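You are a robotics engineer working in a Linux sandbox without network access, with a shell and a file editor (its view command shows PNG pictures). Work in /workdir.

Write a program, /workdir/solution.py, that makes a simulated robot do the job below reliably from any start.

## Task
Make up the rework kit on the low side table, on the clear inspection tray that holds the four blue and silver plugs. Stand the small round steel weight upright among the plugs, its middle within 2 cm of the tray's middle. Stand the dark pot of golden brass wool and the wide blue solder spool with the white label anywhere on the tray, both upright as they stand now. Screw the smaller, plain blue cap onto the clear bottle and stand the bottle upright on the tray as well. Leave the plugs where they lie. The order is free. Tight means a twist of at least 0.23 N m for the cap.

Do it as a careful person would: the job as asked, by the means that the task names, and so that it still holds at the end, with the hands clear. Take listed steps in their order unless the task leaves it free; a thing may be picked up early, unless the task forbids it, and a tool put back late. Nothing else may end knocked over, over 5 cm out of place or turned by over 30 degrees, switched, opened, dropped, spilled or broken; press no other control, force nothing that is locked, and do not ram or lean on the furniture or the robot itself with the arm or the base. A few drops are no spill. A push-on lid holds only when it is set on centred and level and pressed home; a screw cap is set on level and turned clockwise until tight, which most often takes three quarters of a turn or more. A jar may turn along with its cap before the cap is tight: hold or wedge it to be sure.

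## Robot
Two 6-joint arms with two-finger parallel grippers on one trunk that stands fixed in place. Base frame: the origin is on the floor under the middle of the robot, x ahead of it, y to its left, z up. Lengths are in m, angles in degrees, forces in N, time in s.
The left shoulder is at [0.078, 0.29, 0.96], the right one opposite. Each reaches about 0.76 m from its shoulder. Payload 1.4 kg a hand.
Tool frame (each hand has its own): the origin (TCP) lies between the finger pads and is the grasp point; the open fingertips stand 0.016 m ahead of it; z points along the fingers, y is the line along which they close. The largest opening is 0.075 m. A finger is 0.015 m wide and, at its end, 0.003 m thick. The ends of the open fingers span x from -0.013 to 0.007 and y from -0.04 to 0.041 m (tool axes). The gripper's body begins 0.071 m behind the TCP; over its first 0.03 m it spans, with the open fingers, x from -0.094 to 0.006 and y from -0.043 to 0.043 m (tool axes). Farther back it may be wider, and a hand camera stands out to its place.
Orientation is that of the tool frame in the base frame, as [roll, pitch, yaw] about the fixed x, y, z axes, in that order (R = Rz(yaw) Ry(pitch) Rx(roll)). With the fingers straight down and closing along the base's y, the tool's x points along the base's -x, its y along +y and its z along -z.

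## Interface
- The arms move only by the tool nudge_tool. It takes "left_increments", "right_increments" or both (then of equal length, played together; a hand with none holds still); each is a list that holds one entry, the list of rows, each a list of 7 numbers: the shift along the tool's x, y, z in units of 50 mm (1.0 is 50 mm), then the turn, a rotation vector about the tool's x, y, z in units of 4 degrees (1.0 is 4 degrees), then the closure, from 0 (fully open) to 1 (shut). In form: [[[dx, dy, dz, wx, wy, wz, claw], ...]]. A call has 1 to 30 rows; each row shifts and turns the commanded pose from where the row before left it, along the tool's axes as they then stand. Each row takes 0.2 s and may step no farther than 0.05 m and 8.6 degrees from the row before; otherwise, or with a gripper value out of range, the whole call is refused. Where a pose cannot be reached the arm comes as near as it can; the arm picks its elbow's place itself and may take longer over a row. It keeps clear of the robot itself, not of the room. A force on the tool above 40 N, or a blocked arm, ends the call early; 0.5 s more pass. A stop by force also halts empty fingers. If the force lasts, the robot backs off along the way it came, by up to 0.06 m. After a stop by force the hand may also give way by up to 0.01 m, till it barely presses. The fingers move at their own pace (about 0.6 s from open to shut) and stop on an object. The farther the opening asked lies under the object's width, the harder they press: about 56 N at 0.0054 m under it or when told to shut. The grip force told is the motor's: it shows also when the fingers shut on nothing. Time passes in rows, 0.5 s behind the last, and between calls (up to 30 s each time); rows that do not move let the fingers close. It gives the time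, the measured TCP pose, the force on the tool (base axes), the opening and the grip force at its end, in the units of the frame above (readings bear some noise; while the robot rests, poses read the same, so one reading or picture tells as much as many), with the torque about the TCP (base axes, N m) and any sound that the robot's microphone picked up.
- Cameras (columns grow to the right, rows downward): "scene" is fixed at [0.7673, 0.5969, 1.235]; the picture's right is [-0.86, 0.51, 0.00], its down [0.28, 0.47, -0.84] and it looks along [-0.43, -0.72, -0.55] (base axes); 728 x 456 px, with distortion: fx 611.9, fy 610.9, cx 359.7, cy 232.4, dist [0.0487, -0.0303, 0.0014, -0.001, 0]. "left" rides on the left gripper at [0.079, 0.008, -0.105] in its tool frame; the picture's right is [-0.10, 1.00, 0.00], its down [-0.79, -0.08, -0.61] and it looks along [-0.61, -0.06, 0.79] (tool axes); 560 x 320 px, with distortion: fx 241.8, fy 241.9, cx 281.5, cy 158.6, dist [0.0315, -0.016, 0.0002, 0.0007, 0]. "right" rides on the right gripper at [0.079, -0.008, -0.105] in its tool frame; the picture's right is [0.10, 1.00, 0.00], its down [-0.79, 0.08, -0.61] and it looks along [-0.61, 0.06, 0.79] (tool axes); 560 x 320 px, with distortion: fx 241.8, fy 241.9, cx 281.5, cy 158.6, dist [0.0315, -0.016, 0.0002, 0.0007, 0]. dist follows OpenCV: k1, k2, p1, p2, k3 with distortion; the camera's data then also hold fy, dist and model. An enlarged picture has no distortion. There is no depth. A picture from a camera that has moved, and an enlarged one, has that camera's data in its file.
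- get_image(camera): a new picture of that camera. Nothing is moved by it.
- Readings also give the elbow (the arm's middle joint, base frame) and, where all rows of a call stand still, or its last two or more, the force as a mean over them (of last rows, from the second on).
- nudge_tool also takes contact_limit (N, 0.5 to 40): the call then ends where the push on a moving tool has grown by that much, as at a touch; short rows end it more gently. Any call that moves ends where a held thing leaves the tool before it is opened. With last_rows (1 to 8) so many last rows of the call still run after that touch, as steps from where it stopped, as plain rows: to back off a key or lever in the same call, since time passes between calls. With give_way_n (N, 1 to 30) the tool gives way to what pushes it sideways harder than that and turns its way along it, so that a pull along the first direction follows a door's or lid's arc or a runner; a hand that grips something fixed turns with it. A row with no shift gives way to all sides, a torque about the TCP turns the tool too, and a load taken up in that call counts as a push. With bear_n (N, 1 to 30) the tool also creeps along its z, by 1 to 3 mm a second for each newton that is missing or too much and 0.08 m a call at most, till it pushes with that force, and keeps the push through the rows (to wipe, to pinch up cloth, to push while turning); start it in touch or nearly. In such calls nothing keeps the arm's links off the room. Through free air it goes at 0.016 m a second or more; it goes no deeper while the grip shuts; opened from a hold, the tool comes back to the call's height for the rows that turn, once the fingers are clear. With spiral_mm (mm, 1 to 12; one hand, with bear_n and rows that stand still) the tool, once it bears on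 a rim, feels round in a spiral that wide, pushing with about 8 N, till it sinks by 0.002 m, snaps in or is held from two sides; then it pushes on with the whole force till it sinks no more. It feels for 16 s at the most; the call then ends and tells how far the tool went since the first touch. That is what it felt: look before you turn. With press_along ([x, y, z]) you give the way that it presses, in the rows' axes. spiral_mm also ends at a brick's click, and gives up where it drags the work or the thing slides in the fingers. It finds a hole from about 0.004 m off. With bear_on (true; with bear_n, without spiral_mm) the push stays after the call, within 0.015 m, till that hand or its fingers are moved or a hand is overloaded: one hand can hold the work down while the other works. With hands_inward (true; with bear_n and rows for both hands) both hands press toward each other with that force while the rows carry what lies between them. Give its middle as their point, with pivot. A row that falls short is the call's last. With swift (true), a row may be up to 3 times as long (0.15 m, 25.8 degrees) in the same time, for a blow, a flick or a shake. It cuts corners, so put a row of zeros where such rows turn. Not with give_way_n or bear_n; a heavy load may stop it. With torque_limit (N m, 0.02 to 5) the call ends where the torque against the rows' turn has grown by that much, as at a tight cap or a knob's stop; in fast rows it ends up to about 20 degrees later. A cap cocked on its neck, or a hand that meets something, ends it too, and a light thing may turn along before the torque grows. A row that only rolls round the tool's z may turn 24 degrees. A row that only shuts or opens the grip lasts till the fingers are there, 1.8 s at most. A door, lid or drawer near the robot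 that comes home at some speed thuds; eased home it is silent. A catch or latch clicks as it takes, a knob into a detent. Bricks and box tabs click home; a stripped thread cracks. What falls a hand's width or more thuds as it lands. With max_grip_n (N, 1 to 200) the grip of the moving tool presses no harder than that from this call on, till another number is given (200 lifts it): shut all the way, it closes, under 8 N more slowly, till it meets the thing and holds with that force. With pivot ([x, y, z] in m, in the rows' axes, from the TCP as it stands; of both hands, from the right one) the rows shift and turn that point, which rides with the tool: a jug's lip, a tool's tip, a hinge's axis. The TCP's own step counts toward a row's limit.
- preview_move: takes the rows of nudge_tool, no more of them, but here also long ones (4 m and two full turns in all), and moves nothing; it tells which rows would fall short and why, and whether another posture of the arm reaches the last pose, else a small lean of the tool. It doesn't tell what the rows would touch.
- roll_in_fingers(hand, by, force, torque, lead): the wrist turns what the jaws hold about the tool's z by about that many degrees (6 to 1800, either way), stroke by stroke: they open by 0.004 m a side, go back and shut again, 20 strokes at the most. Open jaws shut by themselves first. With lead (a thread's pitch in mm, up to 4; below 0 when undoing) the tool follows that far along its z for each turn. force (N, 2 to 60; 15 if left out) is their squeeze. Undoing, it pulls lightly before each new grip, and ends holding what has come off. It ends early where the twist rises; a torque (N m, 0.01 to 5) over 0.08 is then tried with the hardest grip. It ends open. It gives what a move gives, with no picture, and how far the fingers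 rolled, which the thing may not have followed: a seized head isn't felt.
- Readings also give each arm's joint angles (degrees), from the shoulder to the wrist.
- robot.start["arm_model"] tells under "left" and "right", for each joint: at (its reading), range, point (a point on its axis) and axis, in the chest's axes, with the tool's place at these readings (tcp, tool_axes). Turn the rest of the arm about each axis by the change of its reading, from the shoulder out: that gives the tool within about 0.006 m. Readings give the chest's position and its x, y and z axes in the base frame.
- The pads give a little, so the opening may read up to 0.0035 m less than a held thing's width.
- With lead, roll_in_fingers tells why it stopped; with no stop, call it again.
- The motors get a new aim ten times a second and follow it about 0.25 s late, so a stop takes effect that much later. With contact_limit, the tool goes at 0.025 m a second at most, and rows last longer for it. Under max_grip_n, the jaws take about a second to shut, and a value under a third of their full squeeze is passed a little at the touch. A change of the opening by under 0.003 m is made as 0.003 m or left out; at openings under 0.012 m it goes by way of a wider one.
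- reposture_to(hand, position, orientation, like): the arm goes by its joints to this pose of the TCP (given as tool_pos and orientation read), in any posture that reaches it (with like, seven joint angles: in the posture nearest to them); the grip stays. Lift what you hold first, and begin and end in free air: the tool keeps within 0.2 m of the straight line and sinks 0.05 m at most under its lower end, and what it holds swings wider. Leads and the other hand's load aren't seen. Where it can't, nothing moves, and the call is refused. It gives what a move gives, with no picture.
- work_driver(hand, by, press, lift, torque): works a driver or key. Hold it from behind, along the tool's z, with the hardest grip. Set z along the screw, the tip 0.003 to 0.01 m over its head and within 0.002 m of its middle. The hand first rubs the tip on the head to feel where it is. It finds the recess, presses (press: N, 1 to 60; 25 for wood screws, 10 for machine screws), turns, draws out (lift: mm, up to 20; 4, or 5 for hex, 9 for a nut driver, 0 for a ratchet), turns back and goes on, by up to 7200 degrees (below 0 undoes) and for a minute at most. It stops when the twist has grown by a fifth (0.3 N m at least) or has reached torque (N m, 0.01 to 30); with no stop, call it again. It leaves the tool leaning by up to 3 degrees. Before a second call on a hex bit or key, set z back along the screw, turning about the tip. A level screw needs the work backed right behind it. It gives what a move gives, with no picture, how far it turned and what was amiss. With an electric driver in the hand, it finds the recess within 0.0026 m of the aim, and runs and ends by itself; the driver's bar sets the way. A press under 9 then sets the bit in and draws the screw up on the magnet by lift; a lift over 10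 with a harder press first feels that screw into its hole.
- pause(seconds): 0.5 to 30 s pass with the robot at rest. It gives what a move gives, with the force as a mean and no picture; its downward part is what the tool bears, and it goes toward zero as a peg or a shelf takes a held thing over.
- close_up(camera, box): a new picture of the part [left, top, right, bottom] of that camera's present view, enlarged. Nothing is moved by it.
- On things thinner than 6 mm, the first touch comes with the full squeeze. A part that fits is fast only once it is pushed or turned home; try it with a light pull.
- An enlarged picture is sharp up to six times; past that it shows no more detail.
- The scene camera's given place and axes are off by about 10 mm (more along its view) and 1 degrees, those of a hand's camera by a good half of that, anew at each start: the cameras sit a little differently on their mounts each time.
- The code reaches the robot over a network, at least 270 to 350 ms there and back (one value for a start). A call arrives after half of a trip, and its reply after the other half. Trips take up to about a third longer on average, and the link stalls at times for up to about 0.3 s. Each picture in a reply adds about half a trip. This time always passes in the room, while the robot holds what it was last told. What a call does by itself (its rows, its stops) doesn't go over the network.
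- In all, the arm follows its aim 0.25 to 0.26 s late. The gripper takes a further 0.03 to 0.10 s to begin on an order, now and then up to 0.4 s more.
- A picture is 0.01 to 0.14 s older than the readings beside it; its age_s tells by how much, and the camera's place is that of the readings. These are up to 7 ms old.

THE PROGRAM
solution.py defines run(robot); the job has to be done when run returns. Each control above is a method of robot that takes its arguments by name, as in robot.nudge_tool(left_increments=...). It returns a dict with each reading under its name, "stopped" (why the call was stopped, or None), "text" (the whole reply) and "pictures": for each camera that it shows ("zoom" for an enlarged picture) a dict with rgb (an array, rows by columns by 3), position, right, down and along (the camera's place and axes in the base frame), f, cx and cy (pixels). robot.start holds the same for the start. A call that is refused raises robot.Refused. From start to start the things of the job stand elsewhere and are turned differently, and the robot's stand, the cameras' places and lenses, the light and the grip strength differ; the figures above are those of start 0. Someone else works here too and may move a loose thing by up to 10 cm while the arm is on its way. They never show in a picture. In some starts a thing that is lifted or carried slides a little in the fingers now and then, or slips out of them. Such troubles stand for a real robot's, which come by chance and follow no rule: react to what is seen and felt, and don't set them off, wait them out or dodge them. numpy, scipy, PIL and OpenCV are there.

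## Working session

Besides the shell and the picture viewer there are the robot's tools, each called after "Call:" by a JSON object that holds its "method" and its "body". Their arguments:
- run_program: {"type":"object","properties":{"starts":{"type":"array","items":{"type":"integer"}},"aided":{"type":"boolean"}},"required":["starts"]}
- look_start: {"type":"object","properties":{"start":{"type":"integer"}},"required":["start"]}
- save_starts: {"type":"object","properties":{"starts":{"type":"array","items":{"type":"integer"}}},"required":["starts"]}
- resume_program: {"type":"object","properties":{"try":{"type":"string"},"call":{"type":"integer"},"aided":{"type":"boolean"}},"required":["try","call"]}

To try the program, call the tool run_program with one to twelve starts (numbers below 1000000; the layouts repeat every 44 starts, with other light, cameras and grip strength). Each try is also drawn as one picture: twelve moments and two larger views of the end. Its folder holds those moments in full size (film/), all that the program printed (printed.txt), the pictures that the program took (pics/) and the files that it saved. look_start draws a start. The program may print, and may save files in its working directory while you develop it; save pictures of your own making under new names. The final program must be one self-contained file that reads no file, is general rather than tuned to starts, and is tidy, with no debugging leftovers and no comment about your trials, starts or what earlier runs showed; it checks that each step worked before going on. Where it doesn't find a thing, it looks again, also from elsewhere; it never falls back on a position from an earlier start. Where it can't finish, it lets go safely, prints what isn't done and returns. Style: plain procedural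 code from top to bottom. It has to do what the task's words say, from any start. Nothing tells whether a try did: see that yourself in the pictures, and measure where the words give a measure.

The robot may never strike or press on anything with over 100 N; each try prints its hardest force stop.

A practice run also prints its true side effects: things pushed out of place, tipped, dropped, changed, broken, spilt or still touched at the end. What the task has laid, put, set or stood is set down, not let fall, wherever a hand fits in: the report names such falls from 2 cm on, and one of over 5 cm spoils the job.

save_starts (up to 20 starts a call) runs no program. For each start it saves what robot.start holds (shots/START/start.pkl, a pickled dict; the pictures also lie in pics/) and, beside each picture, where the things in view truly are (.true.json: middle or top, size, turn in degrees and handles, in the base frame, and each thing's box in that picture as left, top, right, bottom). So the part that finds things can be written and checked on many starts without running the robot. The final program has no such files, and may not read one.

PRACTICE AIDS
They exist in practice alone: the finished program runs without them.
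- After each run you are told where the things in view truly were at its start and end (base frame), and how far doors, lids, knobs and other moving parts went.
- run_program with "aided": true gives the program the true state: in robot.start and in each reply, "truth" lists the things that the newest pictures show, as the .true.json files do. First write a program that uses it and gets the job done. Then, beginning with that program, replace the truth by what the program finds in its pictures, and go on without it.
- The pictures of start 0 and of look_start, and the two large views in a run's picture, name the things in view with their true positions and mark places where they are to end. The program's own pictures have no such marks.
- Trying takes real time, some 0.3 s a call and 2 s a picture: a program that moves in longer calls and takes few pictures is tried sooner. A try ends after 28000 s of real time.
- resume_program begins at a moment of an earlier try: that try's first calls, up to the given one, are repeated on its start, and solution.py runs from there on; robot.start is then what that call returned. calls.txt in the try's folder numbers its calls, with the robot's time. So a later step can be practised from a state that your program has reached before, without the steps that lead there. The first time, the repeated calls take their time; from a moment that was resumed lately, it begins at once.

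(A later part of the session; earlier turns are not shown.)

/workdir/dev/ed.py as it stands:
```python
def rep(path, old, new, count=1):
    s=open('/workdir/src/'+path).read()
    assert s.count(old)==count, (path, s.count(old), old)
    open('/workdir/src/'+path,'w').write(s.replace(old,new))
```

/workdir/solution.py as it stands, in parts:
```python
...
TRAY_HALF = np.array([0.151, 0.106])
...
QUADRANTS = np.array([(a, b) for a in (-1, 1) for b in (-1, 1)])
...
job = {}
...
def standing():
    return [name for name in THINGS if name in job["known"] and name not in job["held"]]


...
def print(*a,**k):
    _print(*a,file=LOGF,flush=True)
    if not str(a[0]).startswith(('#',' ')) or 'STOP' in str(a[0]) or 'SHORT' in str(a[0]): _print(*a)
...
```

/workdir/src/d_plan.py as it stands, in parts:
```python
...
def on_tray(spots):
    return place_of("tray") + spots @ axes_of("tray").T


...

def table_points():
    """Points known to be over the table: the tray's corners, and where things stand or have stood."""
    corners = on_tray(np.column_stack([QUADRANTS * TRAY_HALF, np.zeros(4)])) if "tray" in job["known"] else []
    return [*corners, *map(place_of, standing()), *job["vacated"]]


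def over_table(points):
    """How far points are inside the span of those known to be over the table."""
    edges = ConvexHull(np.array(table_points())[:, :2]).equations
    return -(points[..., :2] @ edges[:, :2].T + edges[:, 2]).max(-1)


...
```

```bash
cd /workdir && grep -v 'travel.*True\|search tray\|turned \|review' runs/054_start85/log.txt | cut -c1-170 | head -70; grep -n "binds" runs/054_start85/log.txt; grep "turned " runs/054_start85/log.txt | tail -22
```

```text
#0-5 come_over(right capped bottle [ 491. -102.  799.   24.   42.]) -> [10.  48.3] 2s 
#5-11 go_in(right capped bottle [  0.   0. 139.  24.  42.]) -> True 0s 
#12-14 turn_stroke(right [ 490. -101.  799.   24.   41.]) -> 60 False 0s 
#0-16 start_thread() -> True 3s 
#0-16 do_step(cap) -> True 5s 
#21-21 find_lost() -> True 0s 
#21-21 plan_carry(capped bottle) -> left [ 491. -102.  795.  -17.   46.] None 2s 
#21-27 come_over(left capped bottle [ 491. -102.  795.  -17.   46.]) -> [28.  0.] 3s 
#27-33 go_in(left capped bottle [  0.   0. 134. -17.  46.]) -> True 1s 
#21-35 take_up(left capped bottle [ 491. -102.  795.  -17.   46.]) -> True 3s 
#39-39 find_lost() -> True 0s 
#48 touch 3.0 9.2 capped bottle est [-236.2   -4.     3.5] true [-239.   -2.    1.] F [-1.1, 1.9, 2.4]
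#35-50 set_down(left capped bottle) -> True 9s 
#21-50 do_step(cap) -> True 17s 
#56-56 find_lost() -> True 0s 
#62 search weight 3 views reach 0.12 -> 0.60 [515.   51.6 660. ] lean 0 0s
#56-62 come_over(left capped bottle [423. -84. 735. -47.  76.]) -> [48.  0.] 3s 
#62-68 go_in(left capped bottle [ -3.   2.  73. -47.  76.]) -> True 1s 
#69-75 come_over(right capped bottle [426. -87. 800. -40.   0.]) -> [28.  0.] 3s 
#75-80 go_in(right capped bottle [  0.   0. 139. -40.   0.]) -> True 0s 
#82-84 turn_stroke(right [426. -86. 800. -40.   0.]) -> 30 False 0s 
#89-91 turn_stroke(right [426. -86. 800. -40.   0.]) -> 30 False 0s 
#96-98 turn_stroke(right [426. -86. 800. -40.   0.]) -> 30 False 0s 
#102-104 turn_stroke(right [426. -86. 800. -40.   0.]) -> 30 False 0s 
#108-110 turn_stroke(right [426. -86. 800. -40.   0.]) -> 30 False 0s 
#113-115 turn_stroke(right [426. -86. 800. -41.   0.]) -> 29 False 0s 
#119-121 turn_stroke(right [426. -86. 800. -40.   0.]) -> 30 False 0s 
#125-127 turn_stroke(right [426. -86. 800. -40.   0.]) -> 30 False 0s 
#132-134 turn_stroke(right [426. -86. 800. -40.   0.]) -> 30 False 0s 
#138-140 turn_stroke(right [426. -86. 800. -40.   0.]) -> 30 False 0s 
#145-147 turn_stroke(right [426. -86. 800. -40.   0.]) -> 30 False 0s 
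#152-154 turn_stroke(right [426. -86. 800. -40.   0.]) -> 30 False 0s 
#159-161 turn_stroke(right [426. -86. 800. -40.   0.]) -> 30 False 0s 
#166-168 turn_stroke(right [426. -86. 800. -40.   0.]) -> 29 False 0s 
#172-178 turn_stroke(right [426. -86. 800. -40.   0.]) -> 19 True 0s 
#187-189 turn_stroke(right [425. -89. 800. -40.   0.]) -> 2 True 0s 
The cap binds at over 0.5 N m after 500 degrees.
#56-196 tighten() -> True 10s 
#56-196 do_step(cap) -> True 10s 
#202-202 find_lost() -> True 0s 
left: []
97:The cap binds at over 0.5 N m after 500 degrees.
#133   turned 299 twist 0.11 -0.07 False
#134   turned 299 twist 0.09 -0.02 False
#139   turned 329 twist 0.09 -0.06 False
#140   turned 329 twist 0.10 0.03 False
#146   turned 359 twist 0.10 -0.05 False
#147   turned 359 twist 0.13 -0.07 False
#153   turned 390 twist 0.09 -0.06 False
#154   turned 390 twist 0.15 -0.09 False
#160   turned 420 twist 0.10 -0.08 False
#161   turned 420 twist 0.09 -0.12 False
#167   turned 450 twist 0.09 -0.08 False
#168   turned 450 twist 0.31 -0.25 False
#173   turned 479 twist 0.30 -0.18 False
#174   turned 479 twist 0.38 -0.24 False
#175   turned 479 twist 0.47 -0.25 False
#176   turned 479 twist 0.48 -0.30 False
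#177   turned 479 twist 0.50 -0.40 False
#178   turned 479 twist 0.81 -0.64 False
#179   turned 498 twist 0.27 -0.34 False
#188   turned 498 twist 0.50 -0.36 False
#189   turned 498 twist 0.92 -0.74 False
#190   turned 500 twist 0.33 -0.43 False
```

```bash
cd /workdir/dev; python - <<'E'
from ed import rep
rep('d_plan.py','''def table_points():
    """Points known to be over the table: the tray's corners, and where things stand or have stood."""
    corners = on_tray(np.column_stack([QUADRANTS * TRAY_HALF, np.zeros(4)])) if "tray" in job["known"] else []
    return [*corners, *map(place_of, standing()), *job["vacated"]]
''','''def tray_corners():
    return on_tray(np.column_stack([QUADRANTS * TRAY_HALF, np.zeros(4)]))


def table_points():
    """Points known to be over the table: the tray's corners, and where things stand or have stood."""
    return [*(tray_corners() if "tray" in job["known"] else []), *map(place_of, standing()), *job["vacated"]]
''')
rep('d_plan.py','ConvexHull(np.array(table_points())[:, :2])','ConvexHull(np.array([*tray_corners(), *table_points()])[:, :2])')
E
cd ..; cat src/*.py > solution.py; cp solution.py bak/solution_055.py; cp -r src bak/src_1305; grep -n '.\{121,\}' solution.py; python -m pyflakes solution.py 2>&1 | head; python - <<'E'
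import ast,re
s=open('/workdir/solution.py').read(); t=ast.parse(s)
names=[n.name for n in t.body if isinstance(n,ast.FunctionDef)]+[x.id for n in t.body if isinstance(n,ast.Assign) for tg in n.targets for x in ast.walk(tg) if isinstance(x,ast.Name)]
print('unused',[n for n in names if len(re.findall(r'\b%s\b'%n,s))<2]); print([w for w in ('open(','pickle','truth','imwrite','np.save','TODO') if w in s], len(s.splitlines()))
exec(s,{})
E
```

```text
python3.13: No module named pyflakes
unused []
[] 2279
```

Call:
{"method": "run_program", "body": {"starts": [1048,1049,1050,1051,1052,1053,1054,1055,1056,1057,1058,1059], "aided": false}}

```text
start 1048: the program ran to its end; ended at 703 s after 360 calls; force stops 0; side effects: none; picture: runs/055_start1048/film.png
truly, at the start (base frame, m): test weight middle [0.487, 0.198, 0.682], turned -37.0 degrees; parts tray middle [0.66, 0.13, 0.668], turned 90.0 degrees; brass wool pot middle [0.376, 0.244, 0.678], turned 49.0 degrees; solder spool middle [0.5, 0.105, 0.68], turned -180.0 degrees; brine bottle middle [0.489, -0.006, 0.728], turned 11.0 degrees; cap middle [0.4, 0.13, 0.673], turned 90.0 degrees; data plug middle [0.605, 0.17, 0.674], turned -180.0 degrees; data plug middle [0.605, 0.09, 0.674], turned -180.0 degrees; inspection machine take-up spool middle [0.699, 0.08, 1.175], turned to 0.0 degrees (shut 0.0, open 360.0)
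truly, at the end (base frame, m): test weight middle [0.661, 0.127, 0.692], turned -97.0 degrees; parts tray middle [0.66, 0.13, 0.668], turned 90.0 degrees; brass wool pot middle [0.608, 0.229, 0.682], turned 3.0 degrees; solder spool middle [0.611, 0.031, 0.684], turned -156.0 degrees; brine bottle middle [0.713, 0.226, 0.732], turned 34.0 degrees
truly, parts that move: inspection machine take-up spool turns from 0 (shut) to 360 (open) degrees: 0 at the start, 0 to 0 on the way, 0 at the end
The cap binds at over 0.5 N m after 440 degrees.
The kit is made up.

start 1049: the program ran to its end; ended at 719 s after 325 calls; force stops 0; side effects: none; picture: runs/055_start1049/film.png
truly, at the start (base frame, m): test weight middle [0.529, 0.052, 0.682], turned 56.0 degrees; parts tray middle [0.674, -0.015, 0.668], turned 91.0 degrees; brass wool pot middle [0.466, 0.172, 0.678], turned 178.0 degrees; solder spool middle [0.448, -0.044, 0.68], turned -176.0 degrees; brine bottle middle [0.349, -0.099, 0.728], turned 136.0 degrees; cap middle [0.359, 0.02, 0.673], turned 90.0 degrees; data plug middle [0.62, -0.056, 0.674], turned -179.0 degrees; data plug middle [0.618, 0.024, 0.674], turned -179.0 degrees
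truly, at the end (base frame, m): test weight middle [0.674, -0.014, 0.692], turned 65.0 degrees; parts tray middle [0.674, -0.015, 0.668], turned 91.0 degrees; brass wool pot middle [0.626, -0.115, 0.682], turned -161.0 degrees; solder spool middle [0.625, 0.083, 0.684], turned -153.0 degrees; brine bottle middle [0.73, 0.085, 0.732], turned 160.0 degrees
truly, parts that move: inspection machine take-up spool turns from 0 (shut) to 360 (open) degrees: 0 at the start, 0 to 0 on the way, 0 at the end
The cap binds at over 0.5 N m after 435 degrees.
The kit is made up.

start 1050: the program ran to its end; ended at 670 s after 317 calls; force stops 0; side effects: none; picture: runs/055_start1050/film.png
truly, at the start (base frame, m): test weight middle [0.426, 0.088, 0.682], turned 20.0 degrees; parts tray middle [0.66, -0.075, 0.668], turned 90.0 degrees; brass wool pot middle [0.499, 0.03, 0.678], turned 122.0 degrees; solder spool middle [0.481, -0.083, 0.68], turned 82.0 degrees; brine bottle middle [0.484, -0.207, 0.728], turned 132.0 degrees; cap middle [0.4, -0.075, 0.673], turned 90.0 degrees
truly, at the end (base frame, m): test weight middle [0.662, -0.077, 0.692], turned -45.0 degrees; parts tray middle [0.66, -0.075, 0.668], turned 90.0 degrees; brass wool pot middle [0.611, 0.025, 0.682], turned 103.0 degrees; solder spool middle [0.706, 0.026, 0.684], turned 86.0 degrees; brine bottle middle [0.606, -0.178, 0.732], turned 133.0 degrees; cap middle [0.606, -0.178, 0.792], turned -26.0 degrees
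truly, parts that move: inspection machine take-up spool turns from 0 (shut) to 360 (open) degrees: 0 at the start, 0 to 0 on the way, 0 at the end
The cap binds at over 0.5 N m after 435 degrees.
The kit is made up.

start 1051: the program ran to its end; ended at 749 s after 363 calls; force stops 0; side effects: none; picture: runs/055_start1051/film.png
truly, at the start (base frame, m): test weight middle [0.472, 0.131, 0.682], turned -155.0 degrees; parts tray middle [0.687, -0.03, 0.668], turned 90.0 degrees; brass wool pot middle [0.525, 0.041, 0.678], turned -1.0 degrees; solder spool middle [0.528, -0.093, 0.68], turned 88.0 degrees; brine bottle middle [0.51, -0.179, 0.728], turned 174.0 degrees; cap middle [0.427, -0.03, 0.673], turned 90.0 degrees; data plug middle [0.632, 0.01, 0.674], turned 180.0 degrees; inspection machine take-up spool middle [0.649, 0.08, 1.175], turned to 0.0 degrees (shut 0.0, open 360.0); data plug middle [0.632, -0.07, 0.674], turned 180.0 degrees
truly, at the end (base frame, m): test weight middle [0.69, -0.027, 0.692], turned 158.0 degrees; parts tray middle [0.687, -0.03, 0.668], turned 90.0 degrees; brass wool pot middle [0.637, 0.069, 0.682], turned -26.0 degrees; solder spool middle [0.629, -0.122, 0.684], turned 133.0 degrees; brine bottle middle [0.742, 0.066, 0.732], turned 166.0 degrees
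truly, parts that move: inspection machine take-up spool turns from 0 (shut) to 360 (open) degrees: 0 at the start, 0 to 0 on the way, 0 at the end
The cap binds at over 0.5 N m after 434 degrees.
The kit is made up.

start 1052: the program ran to its end; ended at 599 s after 287 calls; force stops 0; side effects: none; picture: runs/055_start1052/film.png
truly, at the start (base frame, m): test weight middle [0.406, 0.187, 0.682], turned 86.0 degrees; parts tray middle [0.61, 0.03, 0.668], turned 90.0 degrees; brass wool pot middle [0.451, 0.083, 0.678], turned 94.0 degrees; solder spool middle [0.45, 0.005, 0.68], turned 180.0 degrees; brine bottle middle [0.4, -0.081, 0.728], turned 2.0 degrees; cap middle [0.35, 0.03, 0.673], turned 90.0 degrees; data plug middle [0.555, 0.07, 0.674], turned 180.0 degrees; data plug middle [0.555, -0.01, 0.674], turned 180.0 degrees; inspection machine take-up spool middle [0.649, 0.08, 1.175], turned to 0.0 degrees (shut 0.0, open 360.0); data plug middle [0.665, 0.07, 0.674], turned 180.0 degrees; data plug middle [0.665, -0.01, 0.674], turned -180.0 degrees
truly, at the end (base frame, m): test weight middle [0.61, 0.028, 0.692], turned 62.0 degrees; parts tray middle [0.61, 0.03, 0.668], turned 90.0 degrees; brass wool pot middle [0.664, 0.128, 0.682], turned 109.0 degrees; solder spool middle [0.559, -0.07, 0.684], turned -137.0 degrees; brine bottle middle [0.565, 0.129, 0.732], turned 26.0 degrees; cap middle [0.565, 0.129, 0.792], turned 25.0 degrees; data plug middle [0.555, -0.01, 0.674], turned -180.0 degrees
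truly, parts that move: inspection machine take-up spool turns from 0 (shut) to 360 (open) degrees: 0 at the start, 0 to 0 on the way, 0 at the end
The cap binds at over 0.5 N m after 437 degrees.
The kit is made up.

start 1053: the program ran to its end; ended at 964 s after 411 calls; force stops 0; side effects: none; picture: runs/055_start1053/film.png
truly, at the start (base frame, m): test weight middle [0.51, 0.056, 0.682], turned 57.0 degrees; parts tray middle [0.658, -0.08, 0.668], turned 90.0 degrees; brass wool pot middle [0.395, 0.015, 0.678], turned -7.0 degrees; solder spool middle [0.5, -0.052, 0.68], turned -8.0 degrees; brine bottle middle [0.433, -0.222, 0.728], turned -124.0 degrees; cap middle [0.398, -0.08, 0.673], turned 90.0 degrees; inspection machine take-up spool middle [0.599, 0.03, 1.175], turned to 0.0 degrees (shut 0.0, open 360.0)
truly, at the end (base frame, m): test weight middle [0.659, -0.078, 0.692], turned 99.0 degrees; parts tray middle [0.658, -0.08, 0.668], turned 90.0 degrees; brass wool pot middle [0.61, -0.178, 0.682], turned -82.0 degrees; solder spool middle [0.612, 0.018, 0.684], turned -18.0 degrees; brine bottle middle [0.711, 0.02, 0.732], turned -25.0 degrees; data plug middle [0.603, -0.12, 0.674], turned 180.0 degrees
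truly, parts that move: inspection machine take-up spool turns from 0 (shut) to 360 (open) degrees: 0 at the start, 0 to 0 on the way, 0 at the end
The bottle has slipped out of the right hand.
The bottle has slipped out of the right hand.
The bottle has slipped out of the right hand.
The cap binds at over 0.5 N m after 436 degrees.
The capped bottle has slipped out of the left hand.
The kit is made up.

start 1054: the program ran to its end; ended at 671 s after 329 calls; force stops 0; side effects: none; picture: runs/055_start1054/film.png
truly, at the start (base frame, m): test weight middle [0.425, 0.158, 0.682], turned 100.0 degrees; parts tray middle [0.642, -0.017, 0.668], turned 102.0 degrees; brass wool pot middle [0.329, 0.084, 0.678], turned 155.0 degrees; solder spool middle [0.435, -0.079, 0.68], turned -108.0 degrees; brine bottle middle [0.321, -0.136, 0.728], turned -115.0 degrees; cap middle [0.35, -0.009, 0.673], turned 90.0 degrees; data plug middle [0.597, -0.068, 0.674], turned -168.0 degrees; data plug middle [0.58, 0.01, 0.674], turned -168.0 degrees; inspection machine take-up spool middle [0.649, -0.02, 1.175], turned to 0.0 degrees (shut 0.0, open 360.0); data plug middle [0.704, -0.044, 0.674], turned -168.0 degrees; data plug middle [0.687, 0.034, 0.674], turned -168.0 degrees
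truly, at the end (base frame, m): test weight middle [0.637, -0.017, 0.692], turned 92.0 degrees; parts tray middle [0.642, -0.017, 0.668], turned 102.0 degrees; brass wool pot middle [0.669, 0.095, 0.682], turned 177.0 degrees; solder spool middle [0.572, 0.07, 0.684], turned -53.0 degrees; brine bottle middle [0.617, -0.131, 0.732], turned -70.0 degrees
truly, parts that move: inspection machine take-up spool turns from 0 (shut) to 360 (open) degrees: 0 at the start, 0 to 0 on the way, 0 at the end
The cap binds at over 0.5 N m after 433 degrees.
The kit is made up.

start 1055: the program ran to its end; ended at 635 s after 277 calls; force stops 0; side effects: none; picture: runs/055_start1055/film.png
truly, at the start (base frame, m): test weight middle [0.371, 0.106, 0.682], turned -106.0 degrees; parts tray middle [0.624, 0.02, 0.668], turned 90.0 degrees; brass wool pot middle [0.391, 0.177, 0.678], turned -105.0 degrees; solder spool middle [0.452, -0.007, 0.68], turned -165.0 degrees; brine bottle middle [0.389, -0.105, 0.728], turned -73.0 degrees; cap middle [0.364, 0.02, 0.673], turned 90.0 degrees; data plug middle [0.569, -0.02, 0.674], turned 180.0 degrees; data plug middle [0.569, 0.06, 0.674], turned 180.0 degrees
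truly, at the end (base frame, m): test weight middle [0.625, 0.018, 0.692], turned -120.0 degrees; parts tray middle [0.624, 0.02, 0.668], turned 90.0 degrees; brass wool pot middle [0.677, 0.121, 0.682], turned -112.0 degrees; solder spool middle [0.576, -0.082, 0.684], turned -163.0 degrees; brine bottle middle [0.578, 0.125, 0.732], turned -51.0 degrees; cap middle [0.578, 0.125, 0.792], turned 28.0 degrees
truly, parts that move: inspection machine take-up spool turns from 0 (shut) to 360 (open) degrees: 0 at the start, 0 to 0 on the way, 0 at the end
The cap binds at over 0.5 N m after 436 degrees.
The kit is made up.

start 1056: the program ran to its end; ended at 636 s after 295 calls; force stops 0; side effects: none; picture: runs/055_start1056/film.png
truly, at the start (base frame, m): test weight middle [0.358, 0.105, 0.682], turned -55.0 degrees; parts tray middle [0.61, 0.019, 0.668], turned 90.0 degrees; brass wool pot middle [0.44, 0.107, 0.678], turned -159.0 degrees; solder spool middle [0.45, -0.006, 0.68], turned 180.0 degrees; brine bottle middle [0.383, -0.112, 0.728], turned -158.0 degrees; cap middle [0.35, 0.019, 0.673], turned 90.0 degrees; data plug middle [0.555, -0.021, 0.674], turned 180.0 degrees; data plug middle [0.555, 0.059, 0.674], turned 180.0 degrees; data plug middle [0.665, -0.021, 0.674], turned -180.0 degrees; inspection machine take-up spool middle [0.649, 0.03, 1.175], turned to 0.0 degrees (shut 0.0, open 360.0); data plug middle [0.665, 0.059, 0.674], turned 180.0 degrees
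truly, at the end (base frame, m): test weight middle [0.612, 0.021, 0.692], turned -70.0 degrees; parts tray middle [0.61, 0.019, 0.668], turned 90.0 degrees; brass wool pot middle [0.662, 0.118, 0.682], turned 171.0 degrees; solder spool middle [0.56, -0.08, 0.684], turned -180.0 degrees; brine bottle middle [0.563, 0.119, 0.732], turned -129.0 degrees; cap middle [0.563, 0.119, 0.792], turned 31.0 degrees
truly, parts that move: inspection machine take-up spool turns from 0 (shut) to 360 (open) degrees: 0 at the start, 0 to 0 on the way, 0 at the end
The cap binds at over 0.5 N m after 435 degrees.
The kit is made up.

start 1057: the program ran to its end; ended at 629 s after 304 calls; force stops 0; side effects: none; picture: runs/055_start1057/film.png
truly, at the start (base frame, m): test weight middle [0.35, 0.065, 0.682], turned -3.0 degrees; parts tray middle [0.641, -0.03, 0.668], turned 90.0 degrees; brass wool pot middle [0.476, 0.071, 0.678], turned 119.0 degrees; solder spool middle [0.471, -0.035, 0.68], turned -76.0 degrees; brine bottle middle [0.392, -0.168, 0.728], turned -152.0 degrees; cap middle [0.381, -0.03, 0.673], turned 90.0 degrees; data plug middle [0.586, 0.01, 0.674], turned 180.0 degrees; data plug middle [0.586, -0.07, 0.674], turned 180.0 degrees; data plug middle [0.696, 0.01, 0.674], turned 180.0 degrees
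truly, at the end (base frame, m): test weight middle [0.644, -0.03, 0.692], turned 17.0 degrees; parts tray middle [0.641, -0.03, 0.668], turned 90.0 degrees; brass wool pot middle [0.591, -0.128, 0.682], turned 32.0 degrees; solder spool middle [0.592, 0.071, 0.684], turned -62.0 degrees; brine bottle middle [0.698, 0.065, 0.732], turned -126.0 degrees; data plug middle [0.586, -0.07, 0.674], turned -180.0 degrees
truly, parts that move: inspection machine take-up spool turns from 0 (shut) to 360 (open) degrees: 0 at the start, 0 to 0 on the way, 0 at the end
The weight is seen in another place.
The cap binds at over 0.5 N m after 439 degrees.
The kit is made up.

start 1058: the program ran to its end; ended at 618 s after 283 calls; force stops 0; side effects: none; picture: runs/055_start1058/film.png
truly, at the start (base frame, m): test weight middle [0.357, 0.089, 0.682], turned 146.0 degrees; parts tray middle [0.653, -0.03, 0.668], turned 90.0 degrees; brass wool pot middle [0.448, 0.098, 0.678], turned -93.0 degrees; solder spool middle [0.483, -0.041, 0.68], turned 163.0 degrees; brine bottle middle [0.457, -0.158, 0.728], turned -34.0 degrees; cap middle [0.393, -0.03, 0.673], turned 90.0 degrees; data plug middle [0.598, -0.07, 0.674], turned 180.0 degrees; data plug middle [0.598, 0.01, 0.674], turned 180.0 degrees; data plug middle [0.708, -0.07, 0.674], turned -180.0 degrees; data plug middle [0.708, 0.01, 0.674], turned 180.0 degrees
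truly, at the end (base frame, m): test weight middle [0.655, -0.028, 0.692], turned 116.0 degrees; parts tray middle [0.653, -0.03, 0.668], turned 90.0 degrees; brass wool pot middle [0.606, -0.129, 0.682], turned -90.0 degrees; solder spool middle [0.603, 0.069, 0.684], turned 135.0 degrees; brine bottle middle [0.708, 0.071, 0.732], turned -7.0 degrees
truly, parts that move: inspection machine take-up spool turns from 0 (shut) to 360 (open) degrees: 0 at the start, 0 to 0 on the way, 0 at the end
The weight is seen in another place.
The cap binds at over 0.5 N m after 437 degrees.
The kit is made up.

start 1059: the program ran to its end; ended at 778 s after 361 calls; force stops 0; side effects: none; picture: runs/055_start1059/film.png
truly, at the start (base frame, m): test weight middle [0.382, -0.069, 0.682], turned -138.0 degrees; parts tray middle [0.529, 0.229, 0.668], turned 173.0 degrees; brass wool pot middle [0.465, 0.051, 0.678], turned -53.0 degrees; solder spool middle [0.618, 0.016, 0.68], turned -92.0 degrees; brine bottle middle [0.646, -0.11, 0.728], turned 2.0 degrees; data plug middle [0.483, 0.179, 0.674], turned -97.0 degrees; data plug middle [0.496, 0.288, 0.674], turned -97.0 degrees; data plug middle [0.563, 0.17, 0.674], turned -97.0 degrees; data plug middle [0.575, 0.279, 0.674], turned -97.0 degrees; cap middle [0.53, -0.065, 0.673], turned 180.0 degrees
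truly, at the end (base frame, m): test weight middle [0.53, 0.227, 0.692], turned -44.0 degrees; parts tray middle [0.53, 0.229, 0.668], turned 174.0 degrees; brass wool pot middle [0.627, 0.166, 0.682], turned 5.0 degrees; solder spool middle [0.436, 0.187, 0.684], turned -79.0 degrees; brine bottle middle [0.439, 0.295, 0.732], turned 43.0 degrees; cap middle [0.439, 0.295, 0.792], turned -179.0 degrees; data plug middle [0.496, 0.288, 0.674], turned -96.0 degrees; data plug middle [0.484, 0.179, 0.674], turned -96.0 degrees
truly, parts that move: inspection machine take-up spool turns from 0 (shut) to 360 (open) degrees: 0 at the start, 0 to 0 on the way, 0 at the end
The cap binds at over 0.5 N m after 441 degrees.
The kit is made up.
```

```bash
cd /workdir && cat > dev/ends.py <<'E'
import cv2,numpy as np,glob,sys
ims=[]
for d in sorted(glob.glob('/workdir/runs/%s_*'%sys.argv[1])):
    f=sorted(glob.glob(d+'/film/*s.png'))[-1]; im=cv2.imread(f); im=cv2.resize(im,(480,300),interpolation=cv2.INTER_AREA)
    cv2.putText(im,d[-4:],(5,22),0,.7,(0,255,255),2); ims.append(im)
cv2.imwrite('/tmp/a.png',np.vstack([np.hstack(ims[i:i+3]) for i in range(0,12,3)]))
E
python dev/ends.py 055
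```

```text
(no output)
```

View /tmp/a.png

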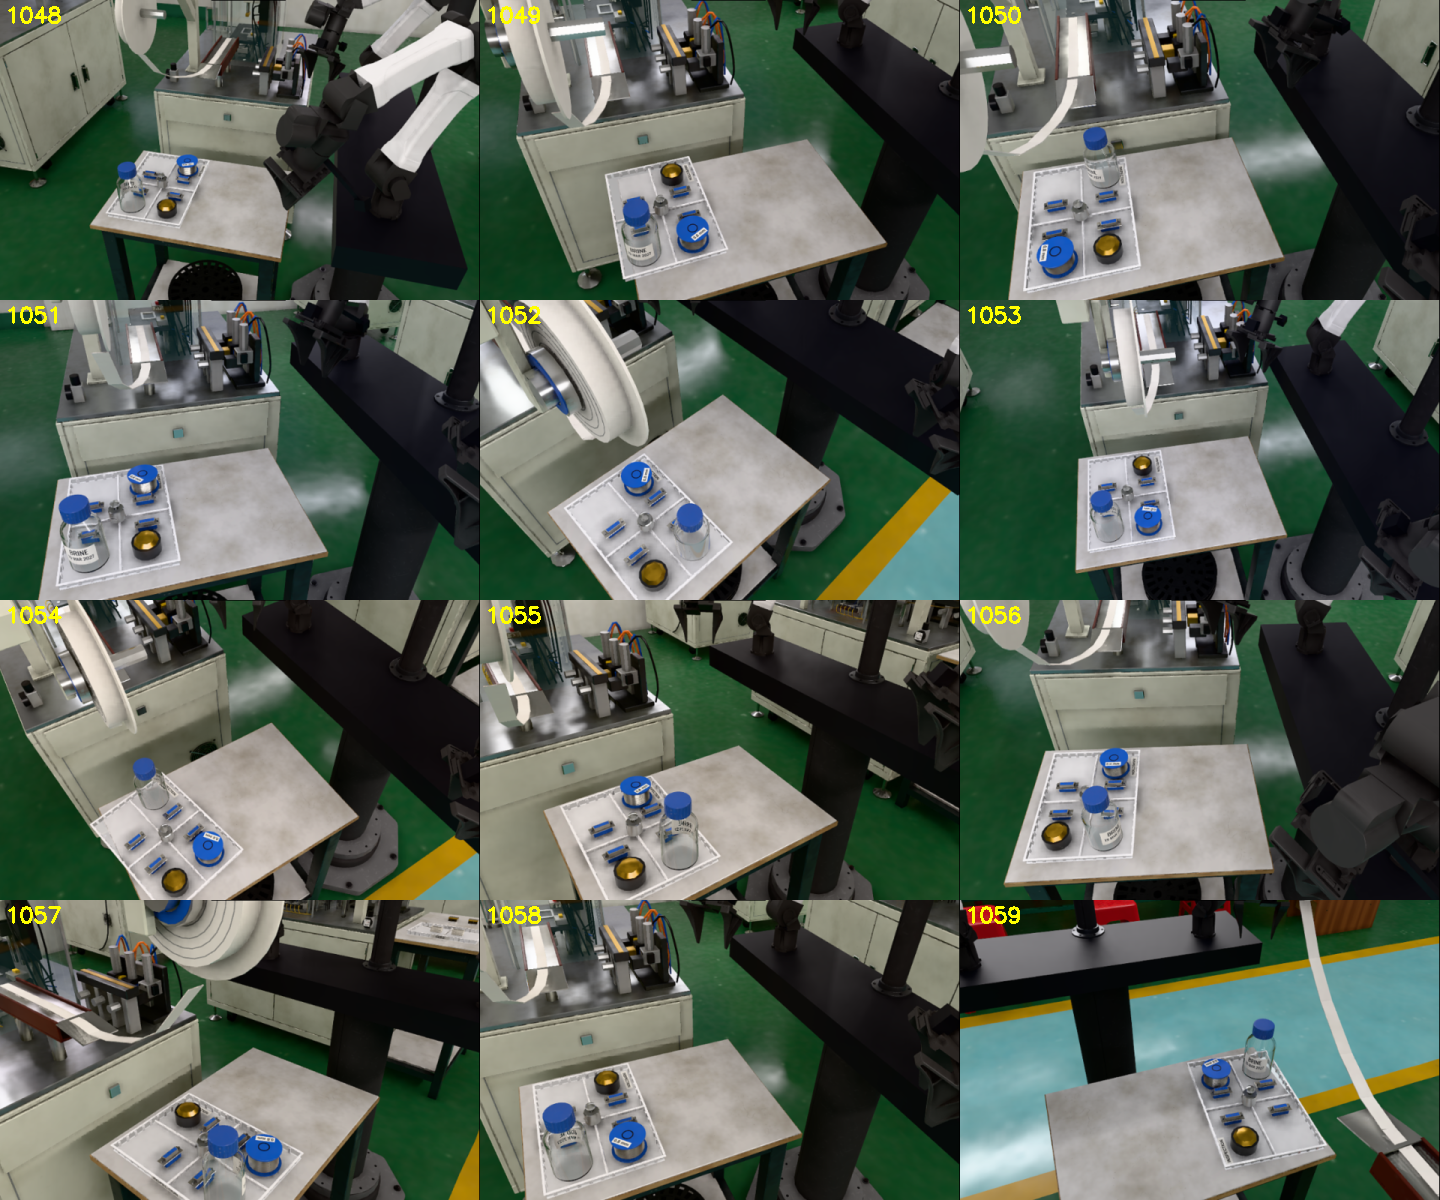

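Call:
{"method": "run_program", "body": {"starts": [1060,1063,1066,1069,1072,1075,1077,1079,1081,1084,1087,1090], "aided": false}}

```text
start 1060: the program ran to its end; ended at 957 s after 432 calls; force stops 0; side effects: none; picture: runs/056_start1060/film.png
truly, at the start (base frame, m): test weight middle [0.44, 0.131, 0.682], turned -13.0 degrees; parts tray middle [0.71, -0.002, 0.668], turned 90.0 degrees; brass wool pot middle [0.519, 0.144, 0.678], turned -174.0 degrees; solder spool middle [0.544, 0.054, 0.68], turned -146.0 degrees; brine bottle middle [0.428, -0.142, 0.728], turned -48.0 degrees; cap middle [0.45, -0.002, 0.673], turned 90.0 degrees
truly, at the end (base frame, m): test weight middle [0.705, 0.003, 0.692], turned 19.0 degrees; parts tray middle [0.709, -0.002, 0.668], turned 90.0 degrees; brass wool pot middle [0.66, -0.1, 0.682], turned 141.0 degrees; solder spool middle [0.663, 0.095, 0.684], turned -157.0 degrees; brine bottle middle [0.764, 0.089, 0.732], turned -44.0 degrees
truly, parts that move: inspection machine take-up spool turns from 0 (shut) to 360 (open) degrees: 0 at the start, 0 to 0 on the way, 0 at the end
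The weight is seen in another place.
The spool has slipped out of the left hand.
The cap binds at over 0.5 N m after 431 degrees.
The kit is made up.

start 1063: the program ran to its end; ended at 807 s after 393 calls; force stops 0; side effects: none; picture: runs/056_start1063/film.png
truly, at the start (base frame, m): test weight middle [0.39, -0.006, 0.682], turned -170.0 degrees; parts tray middle [0.668, 0.124, 0.668], turned 129.0 degrees; brass wool pot middle [0.466, 0.043, 0.678], turned -70.0 degrees; solder spool middle [0.602, -0.065, 0.68], turned -33.0 degrees; brine bottle middle [0.65, -0.158, 0.728], turned 115.0 degrees; inspection machine take-up spool middle [0.544, 0.091, 1.175], turned to 0.0 degrees (shut 0.0, open 360.0); cap middle [0.486, -0.122, 0.673], turned 135.0 degrees; data plug middle [0.6, 0.12, 0.674], turned -141.0 degrees
truly, at the end (base frame, m): test weight middle [0.67, 0.122, 0.692], turned -129.0 degrees; parts tray middle [0.669, 0.124, 0.668], turned 129.0 degrees; brass wool pot middle [0.648, 0.235, 0.682], turned -45.0 degrees; solder spool middle [0.571, 0.168, 0.684], turned -25.0 degrees; brine bottle middle [0.761, 0.081, 0.732], turned 121.0 degrees; inspection machine take-up spool middle [0.544, 0.091, 1.175], turned to 0.0 degrees (shut 0.0, open 360.0); data plug middle [0.601, 0.12, 0.674], turned -141.0 degrees
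truly, parts that move: inspection machine take-up spool turns from 0 (shut) to 360 (open) degrees: 0 at the start, 0 to 0 on the way, 0 at the end
The weight is seen in another place.
The pot has slipped out of the left hand.
The cap binds at over 0.5 N m after 433 degrees.
The kit is made up.

start 1066: the program ran to its end; ended at 704 s after 342 calls; force stops 0; side effects: none; picture: runs/056_start1066/film.png
truly, at the start (base frame, m): test weight middle [0.444, 0.056, 0.682], turned 91.0 degrees; parts tray middle [0.663, -0.029, 0.668], turned 84.0 degrees; brass wool pot middle [0.369, 0.087, 0.678], turned -117.0 degrees; solder spool middle [0.432, -0.045, 0.68], turned -117.0 degrees; brine bottle middle [0.334, -0.111, 0.728], turned -176.0 degrees; cap middle [0.35, -0.036, 0.673], turned 90.0 degrees; data plug middle [0.604, -0.063, 0.674], turned 174.0 degrees; data plug middle [0.612, 0.016, 0.674], turned 174.0 degrees; inspection machine take-up spool middle [0.649, 0.03, 1.175], turned to 0.0 degrees (shut 0.0, open 360.0); data plug middle [0.714, -0.074, 0.674], turned 174.0 degrees; data plug middle [0.722, 0.005, 0.674], turned 174.0 degrees
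truly, at the end (base frame, m): test weight middle [0.663, -0.031, 0.692], turned 143.0 degrees; parts tray middle [0.663, -0.029, 0.668], turned 84.0 degrees; brass wool pot middle [0.625, 0.078, 0.682], turned -126.0 degrees; solder spool middle [0.605, -0.123, 0.684], turned -100.0 degrees; brine bottle middle [0.727, 0.066, 0.732], turned -169.0 degrees
truly, parts that move: inspection machine take-up spool turns from 0 (shut) to 360 (open) degrees: 0 at the start, 0 to 0 on the way, 0 at the end
The weight is seen in another place.
The cap binds at over 0.5 N m after 435 degrees.
The kit is made up.

start 1069: the program ran to its end; ended at 686 s after 324 calls; force stops 0; side effects: none; picture: runs/056_start1069/film.png
truly, at the start (base frame, m): test weight middle [0.467, -0.006, 0.682], turned 158.0 degrees; parts tray middle [0.663, 0.054, 0.668], turned 135.0 degrees; brass wool pot middle [0.413, -0.082, 0.678], turned -154.0 degrees; solder spool middle [0.545, -0.071, 0.68], turned 141.0 degrees; brine bottle middle [0.581, -0.194, 0.728], turned 180.0 degrees; inspection machine take-up spool middle [0.544, 0.091, 1.175], turned to 0.0 degrees (shut 0.0, open 360.0); cap middle [0.479, -0.129, 0.673], turned 135.0 degrees; data plug middle [0.595, 0.044, 0.674], turned -135.0 degrees; data plug middle [0.652, -0.013, 0.674], turned -135.0 degrees
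truly, at the end (base frame, m): test weight middle [0.667, 0.054, 0.692], turned -169.0 degrees; parts tray middle [0.663, 0.054, 0.668], turned 135.0 degrees; brass wool pot middle [0.634, 0.162, 0.682], turned -120.0 degrees; solder spool middle [0.563, 0.086, 0.684], turned 153.0 degrees; brine bottle middle [0.765, 0.013, 0.732], turned -122.0 degrees
truly, parts that move: inspection machine take-up spool turns from 0 (shut) to 360 (open) degrees: 0 at the start, 0 to 0 on the way, 0 at the end
The weight is seen in another place.
The cap binds at over 0.5 N m after 436 degrees.
The kit is made up.

start 1072: the program ran to its end; ended at 743 s after 362 calls; force stops 0; side effects: none; picture: runs/056_start1072/film.png
truly, at the start (base frame, m): test weight middle [0.487, 0.025, 0.682], turned 113.0 degrees; parts tray middle [0.665, -0.08, 0.668], turned 90.0 degrees; brass wool pot middle [0.419, 0.016, 0.678], turned 93.0 degrees; solder spool middle [0.506, -0.071, 0.68], turned 15.0 degrees; brine bottle middle [0.506, -0.217, 0.728], turned -81.0 degrees; cap middle [0.405, -0.08, 0.673], turned 90.0 degrees; data plug middle [0.61, -0.12, 0.674], turned -180.0 degrees
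truly, at the end (base frame, m): test weight middle [0.666, -0.079, 0.692], turned 74.0 degrees; parts tray middle [0.665, -0.08, 0.668], turned 90.0 degrees; brass wool pot middle [0.617, 0.016, 0.682], turned 72.0 degrees; solder spool middle [0.616, -0.178, 0.684], turned -76.0 degrees; brine bottle middle [0.723, 0.02, 0.732], turned -84.0 degrees
truly, parts that move: inspection machine take-up spool turns from 0 (shut) to 360 (open) degrees: 0 at the start, 0 to 0 on the way, 0 at the end
The bottle is seen in another place.
The cap binds at over 0.5 N m after 438 degrees.
The kit is made up.

start 1075: the program ran to its end; ended at 606 s after 304 calls; force stops 0; side effects: none; picture: runs/056_start1075/film.png
truly, at the start (base frame, m): test weight middle [0.553, 0.131, 0.682], turned 32.0 degrees; parts tray middle [0.699, -0.03, 0.668], turned 90.0 degrees; brass wool pot middle [0.472, 0.047, 0.678], turned 59.0 degrees; solder spool middle [0.542, -0.107, 0.68], turned 93.0 degrees; brine bottle middle [0.424, -0.169, 0.728], turned 130.0 degrees; cap middle [0.439, -0.03, 0.673], turned 90.0 degrees; inspection machine take-up spool middle [0.649, 0.08, 1.175], turned to 0.0 degrees (shut 0.0, open 360.0); data plug middle [0.644, -0.07, 0.674], turned 180.0 degrees; data plug middle [0.644, 0.01, 0.674], turned 180.0 degrees
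truly, at the end (base frame, m): test weight middle [0.702, -0.031, 0.692], turned 23.0 degrees; parts tray middle [0.699, -0.03, 0.668], turned 90.0 degrees; brass wool pot middle [0.651, 0.069, 0.682], turned 38.0 degrees; solder spool middle [0.652, -0.127, 0.684], turned 67.0 degrees; brine bottle middle [0.754, 0.068, 0.732], turned 159.0 degrees
truly, parts that move: inspection machine take-up spool turns from 0 (shut) to 360 (open) degrees: 0 at the start, 0 to 0 on the way, 0 at the end
The cap binds at over 0.5 N m after 436 degrees.
The kit is made up.

start 1077: the program ran to its end; ended at 712 s after 354 calls; force stops 0; side effects: none; picture: runs/056_start1077/film.png
truly, at the start (base frame, m): test weight middle [0.432, 0.133, 0.682], turned -39.0 degrees; parts tray middle [0.669, -0.059, 0.668], turned 87.0 degrees; brass wool pot middle [0.474, -0.05, 0.678], turned 81.0 degrees; solder spool middle [0.366, -0.109, 0.68], turned -88.0 degrees; brine bottle middle [0.497, -0.166, 0.728], turned -109.0 degrees; cap middle [0.388, -0.03, 0.673], turned 90.0 degrees; inspection machine take-up spool middle [0.649, 0.08, 1.175], turned to 0.0 degrees (shut 0.0, open 360.0); data plug middle [0.616, -0.016, 0.674], turned 177.0 degrees
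truly, at the end (base frame, m): test weight middle [0.674, -0.057, 0.692], turned -91.0 degrees; parts tray middle [0.669, -0.059, 0.668], turned 87.0 degrees; brass wool pot middle [0.629, -0.153, 0.682], turned 57.0 degrees; solder spool middle [0.628, 0.044, 0.684], turned -135.0 degrees; brine bottle middle [0.728, 0.031, 0.732], turned -115.0 degrees
truly, parts that move: inspection machine take-up spool turns from 0 (shut) to 360 (open) degrees: 0 at the start, 0 to 0 on the way, 0 at the end
The cap binds at over 0.5 N m after 433 degrees.
The kit is made up.

start 1079: the program ran to its end; ended at 618 s after 295 calls; force stops 0; side effects: none; picture: runs/056_start1079/film.png
truly, at the start (base frame, m): test weight middle [0.406, 0.068, 0.682], turned -137.0 degrees; parts tray middle [0.643, 0.105, 0.668], turned 135.0 degrees; brass wool pot middle [0.485, 0.042, 0.678], turned 22.0 degrees; solder spool middle [0.547, -0.025, 0.68], turned -135.0 degrees; brine bottle middle [0.539, -0.164, 0.728], turned 93.0 degrees; cap middle [0.459, -0.078, 0.673], turned 135.0 degrees; data plug middle [0.576, 0.095, 0.674], turned -135.0 degrees; data plug middle [0.632, 0.038, 0.674], turned -135.0 degrees; data plug middle [0.653, 0.173, 0.674], turned -135.0 degrees
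truly, at the end (base frame, m): test weight middle [0.647, 0.104, 0.692], turned -113.0 degrees; parts tray middle [0.643, 0.105, 0.668], turned 135.0 degrees; brass wool pot middle [0.612, 0.213, 0.682], turned 57.0 degrees; solder spool middle [0.536, 0.139, 0.684], turned -120.0 degrees; brine bottle middle [0.68, -0.004, 0.732], turned 109.0 degrees
truly, parts that move: inspection machine take-up spool turns from 0 (shut) to 360 (open) degrees: 0 at the start, 0 to 0 on the way, 0 at the end
The cap binds at over 0.5 N m after 434 degrees.
The kit is made up.

start 1081: the program ran to its end; ended at 752 s after 345 calls; force stops 0; side effects: none; picture: runs/056_start1081/film.png
truly, at the start (base frame, m): test weight middle [0.392, 0.17, 0.682], turned 15.0 degrees; parts tray middle [0.64, 0.002, 0.668], turned 84.0 degrees; brass wool pot middle [0.422, 0.09, 0.678], turned 97.0 degrees; solder spool middle [0.459, -0.005, 0.68], turned 180.0 degrees; brine bottle middle [0.436, -0.11, 0.728], turned -14.0 degrees; cap middle [0.359, 0.02, 0.673], turned 90.0 degrees; data plug middle [0.589, 0.047, 0.674], turned 174.0 degrees; data plug middle [0.581, -0.032, 0.674], turned 174.0 degrees
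truly, at the end (base frame, m): test weight middle [0.641, 0.003, 0.692], turned 39.0 degrees; parts tray middle [0.64, 0.002, 0.668], turned 84.0 degrees; brass wool pot middle [0.581, -0.09, 0.682], turned 84.0 degrees; solder spool middle [0.604, 0.105, 0.684], turned 172.0 degrees; brine bottle middle [0.704, 0.09, 0.732], turned 7.0 degrees
truly, parts that move: inspection machine take-up spool turns from 0 (shut) to 360 (open) degrees: 0 at the start, 0 to 0 on the way, 0 at the end
The weight has slipped out of the right hand.
The spool has slipped out of the left hand.
The cap binds at over 0.5 N m after 435 degrees.
The kit is made up.

start 1084: the program ran to its end; ended at 704 s after 328 calls; force stops 0; side effects: none; picture: runs/056_start1084/film.png
truly, at the start (base frame, m): test weight middle [0.4, 0.067, 0.682], turned 97.0 degrees; parts tray middle [0.633, 0.125, 0.668], turned 140.0 degrees; brass wool pot middle [0.489, -0.008, 0.678], turned -135.0 degrees; solder spool middle [0.549, -0.054, 0.68], turned -135.0 degrees; brine bottle middle [0.592, -0.155, 0.728], turned 43.0 degrees; cap middle [0.46, -0.107, 0.673], turned 135.0 degrees; data plug middle [0.567, 0.109, 0.674], turned -130.0 degrees; data plug middle [0.628, 0.057, 0.674], turned -130.0 degrees; data plug middle [0.638, 0.193, 0.674], turned -130.0 degrees
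truly, at the end (base frame, m): test weight middle [0.633, 0.119, 0.692], turned 155.0 degrees; parts tray middle [0.633, 0.125, 0.668], turned 140.0 degrees; brass wool pot middle [0.675, 0.02, 0.682], turned -100.0 degrees; solder spool middle [0.596, 0.227, 0.684], turned -107.0 degrees; brine bottle middle [0.532, 0.146, 0.732], turned 85.0 degrees; cap middle [0.532, 0.146, 0.792], turned -128.0 degrees
The cap binds at over 0.5 N m after 436 degrees.
The kit is made up.

start 1087: the program ran to its end; ended at 681 s after 340 calls; force stops 0; side effects: none; picture: runs/056_start1087/film.png
truly, at the start (base frame, m): test weight middle [0.408, 0.124, 0.682], turned -162.0 degrees; parts tray middle [0.669, -0.017, 0.668], turned 80.0 degrees; brass wool pot middle [0.405, 0.045, 0.678], turned 34.0 degrees; solder spool middle [0.486, -0.055, 0.68], turned 180.0 degrees; brine bottle middle [0.465, -0.163, 0.728], turned 102.0 degrees; cap middle [0.386, -0.03, 0.673], turned 90.0 degrees; data plug middle [0.621, 0.032, 0.674], turned 170.0 degrees; data plug middle [0.608, -0.047, 0.674], turned 170.0 degrees
truly, at the end (base frame, m): test weight middle [0.67, -0.019, 0.692], turned -138.0 degrees; parts tray middle [0.669, -0.017, 0.668], turned 80.0 degrees; brass wool pot middle [0.636, 0.086, 0.682], turned 128.0 degrees; solder spool middle [0.606, -0.108, 0.684], turned -177.0 degrees; brine bottle middle [0.74, 0.07, 0.732], turned 128.0 degrees
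truly, parts that move: inspection machine take-up spool turns from 0 (shut) to 360 (open) degrees: 0 at the start, 0 to 0 on the way, 0 at the end
The cap binds at over 0.5 N m after 435 degrees.
The kit is made up.

start 1090: the program ran to its end; ended at 688 s after 346 calls; force stops 0; side effects: none; picture: runs/056_start1090/film.png
truly, at the start (base frame, m): test weight middle [0.486, 0.149, 0.682], turned 90.0 degrees; parts tray middle [0.66, -0.023, 0.668], turned 90.0 degrees; brass wool pot middle [0.417, 0.101, 0.678], turned 148.0 degrees; solder spool middle [0.49, -0.051, 0.68], turned -106.0 degrees; brine bottle middle [0.348, -0.126, 0.728], turned -100.0 degrees; cap middle [0.4, -0.023, 0.673], turned 90.0 degrees
truly, at the end (base frame, m): test weight middle [0.666, -0.031, 0.692], turned 81.0 degrees; parts tray middle [0.66, -0.023, 0.668], turned 90.0 degrees; brass wool pot middle [0.611, 0.074, 0.682], turned 122.0 degrees; solder spool middle [0.611, -0.127, 0.684], turned -105.0 degrees; brine bottle middle [0.71, 0.065, 0.732], turned -68.0 degrees
truly, parts that move: inspection machine take-up spool turns from 0 (shut) to 360 (open) degrees: 0 at the start, 0 to 0 on the way, 0 at the end
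The pot has slipped out of the left hand.
The cap binds at over 0.5 N m after 427 degrees.
The kit is made up.
```

```bash
cd /workdir && cmp solution.py bak/solution_055.py && echo same && python -m py_compile solution.py && echo compiles && grep -nE "open\(|imwrite|pickle|truth|np\.save|np\.load" solution.py; python dev/ends.py 056 && ls -la /tmp/a.png
```

```text
same
compiles
-rw-r--r-- 1 agent agent 2179372 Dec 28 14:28 /tmp/a.png
```

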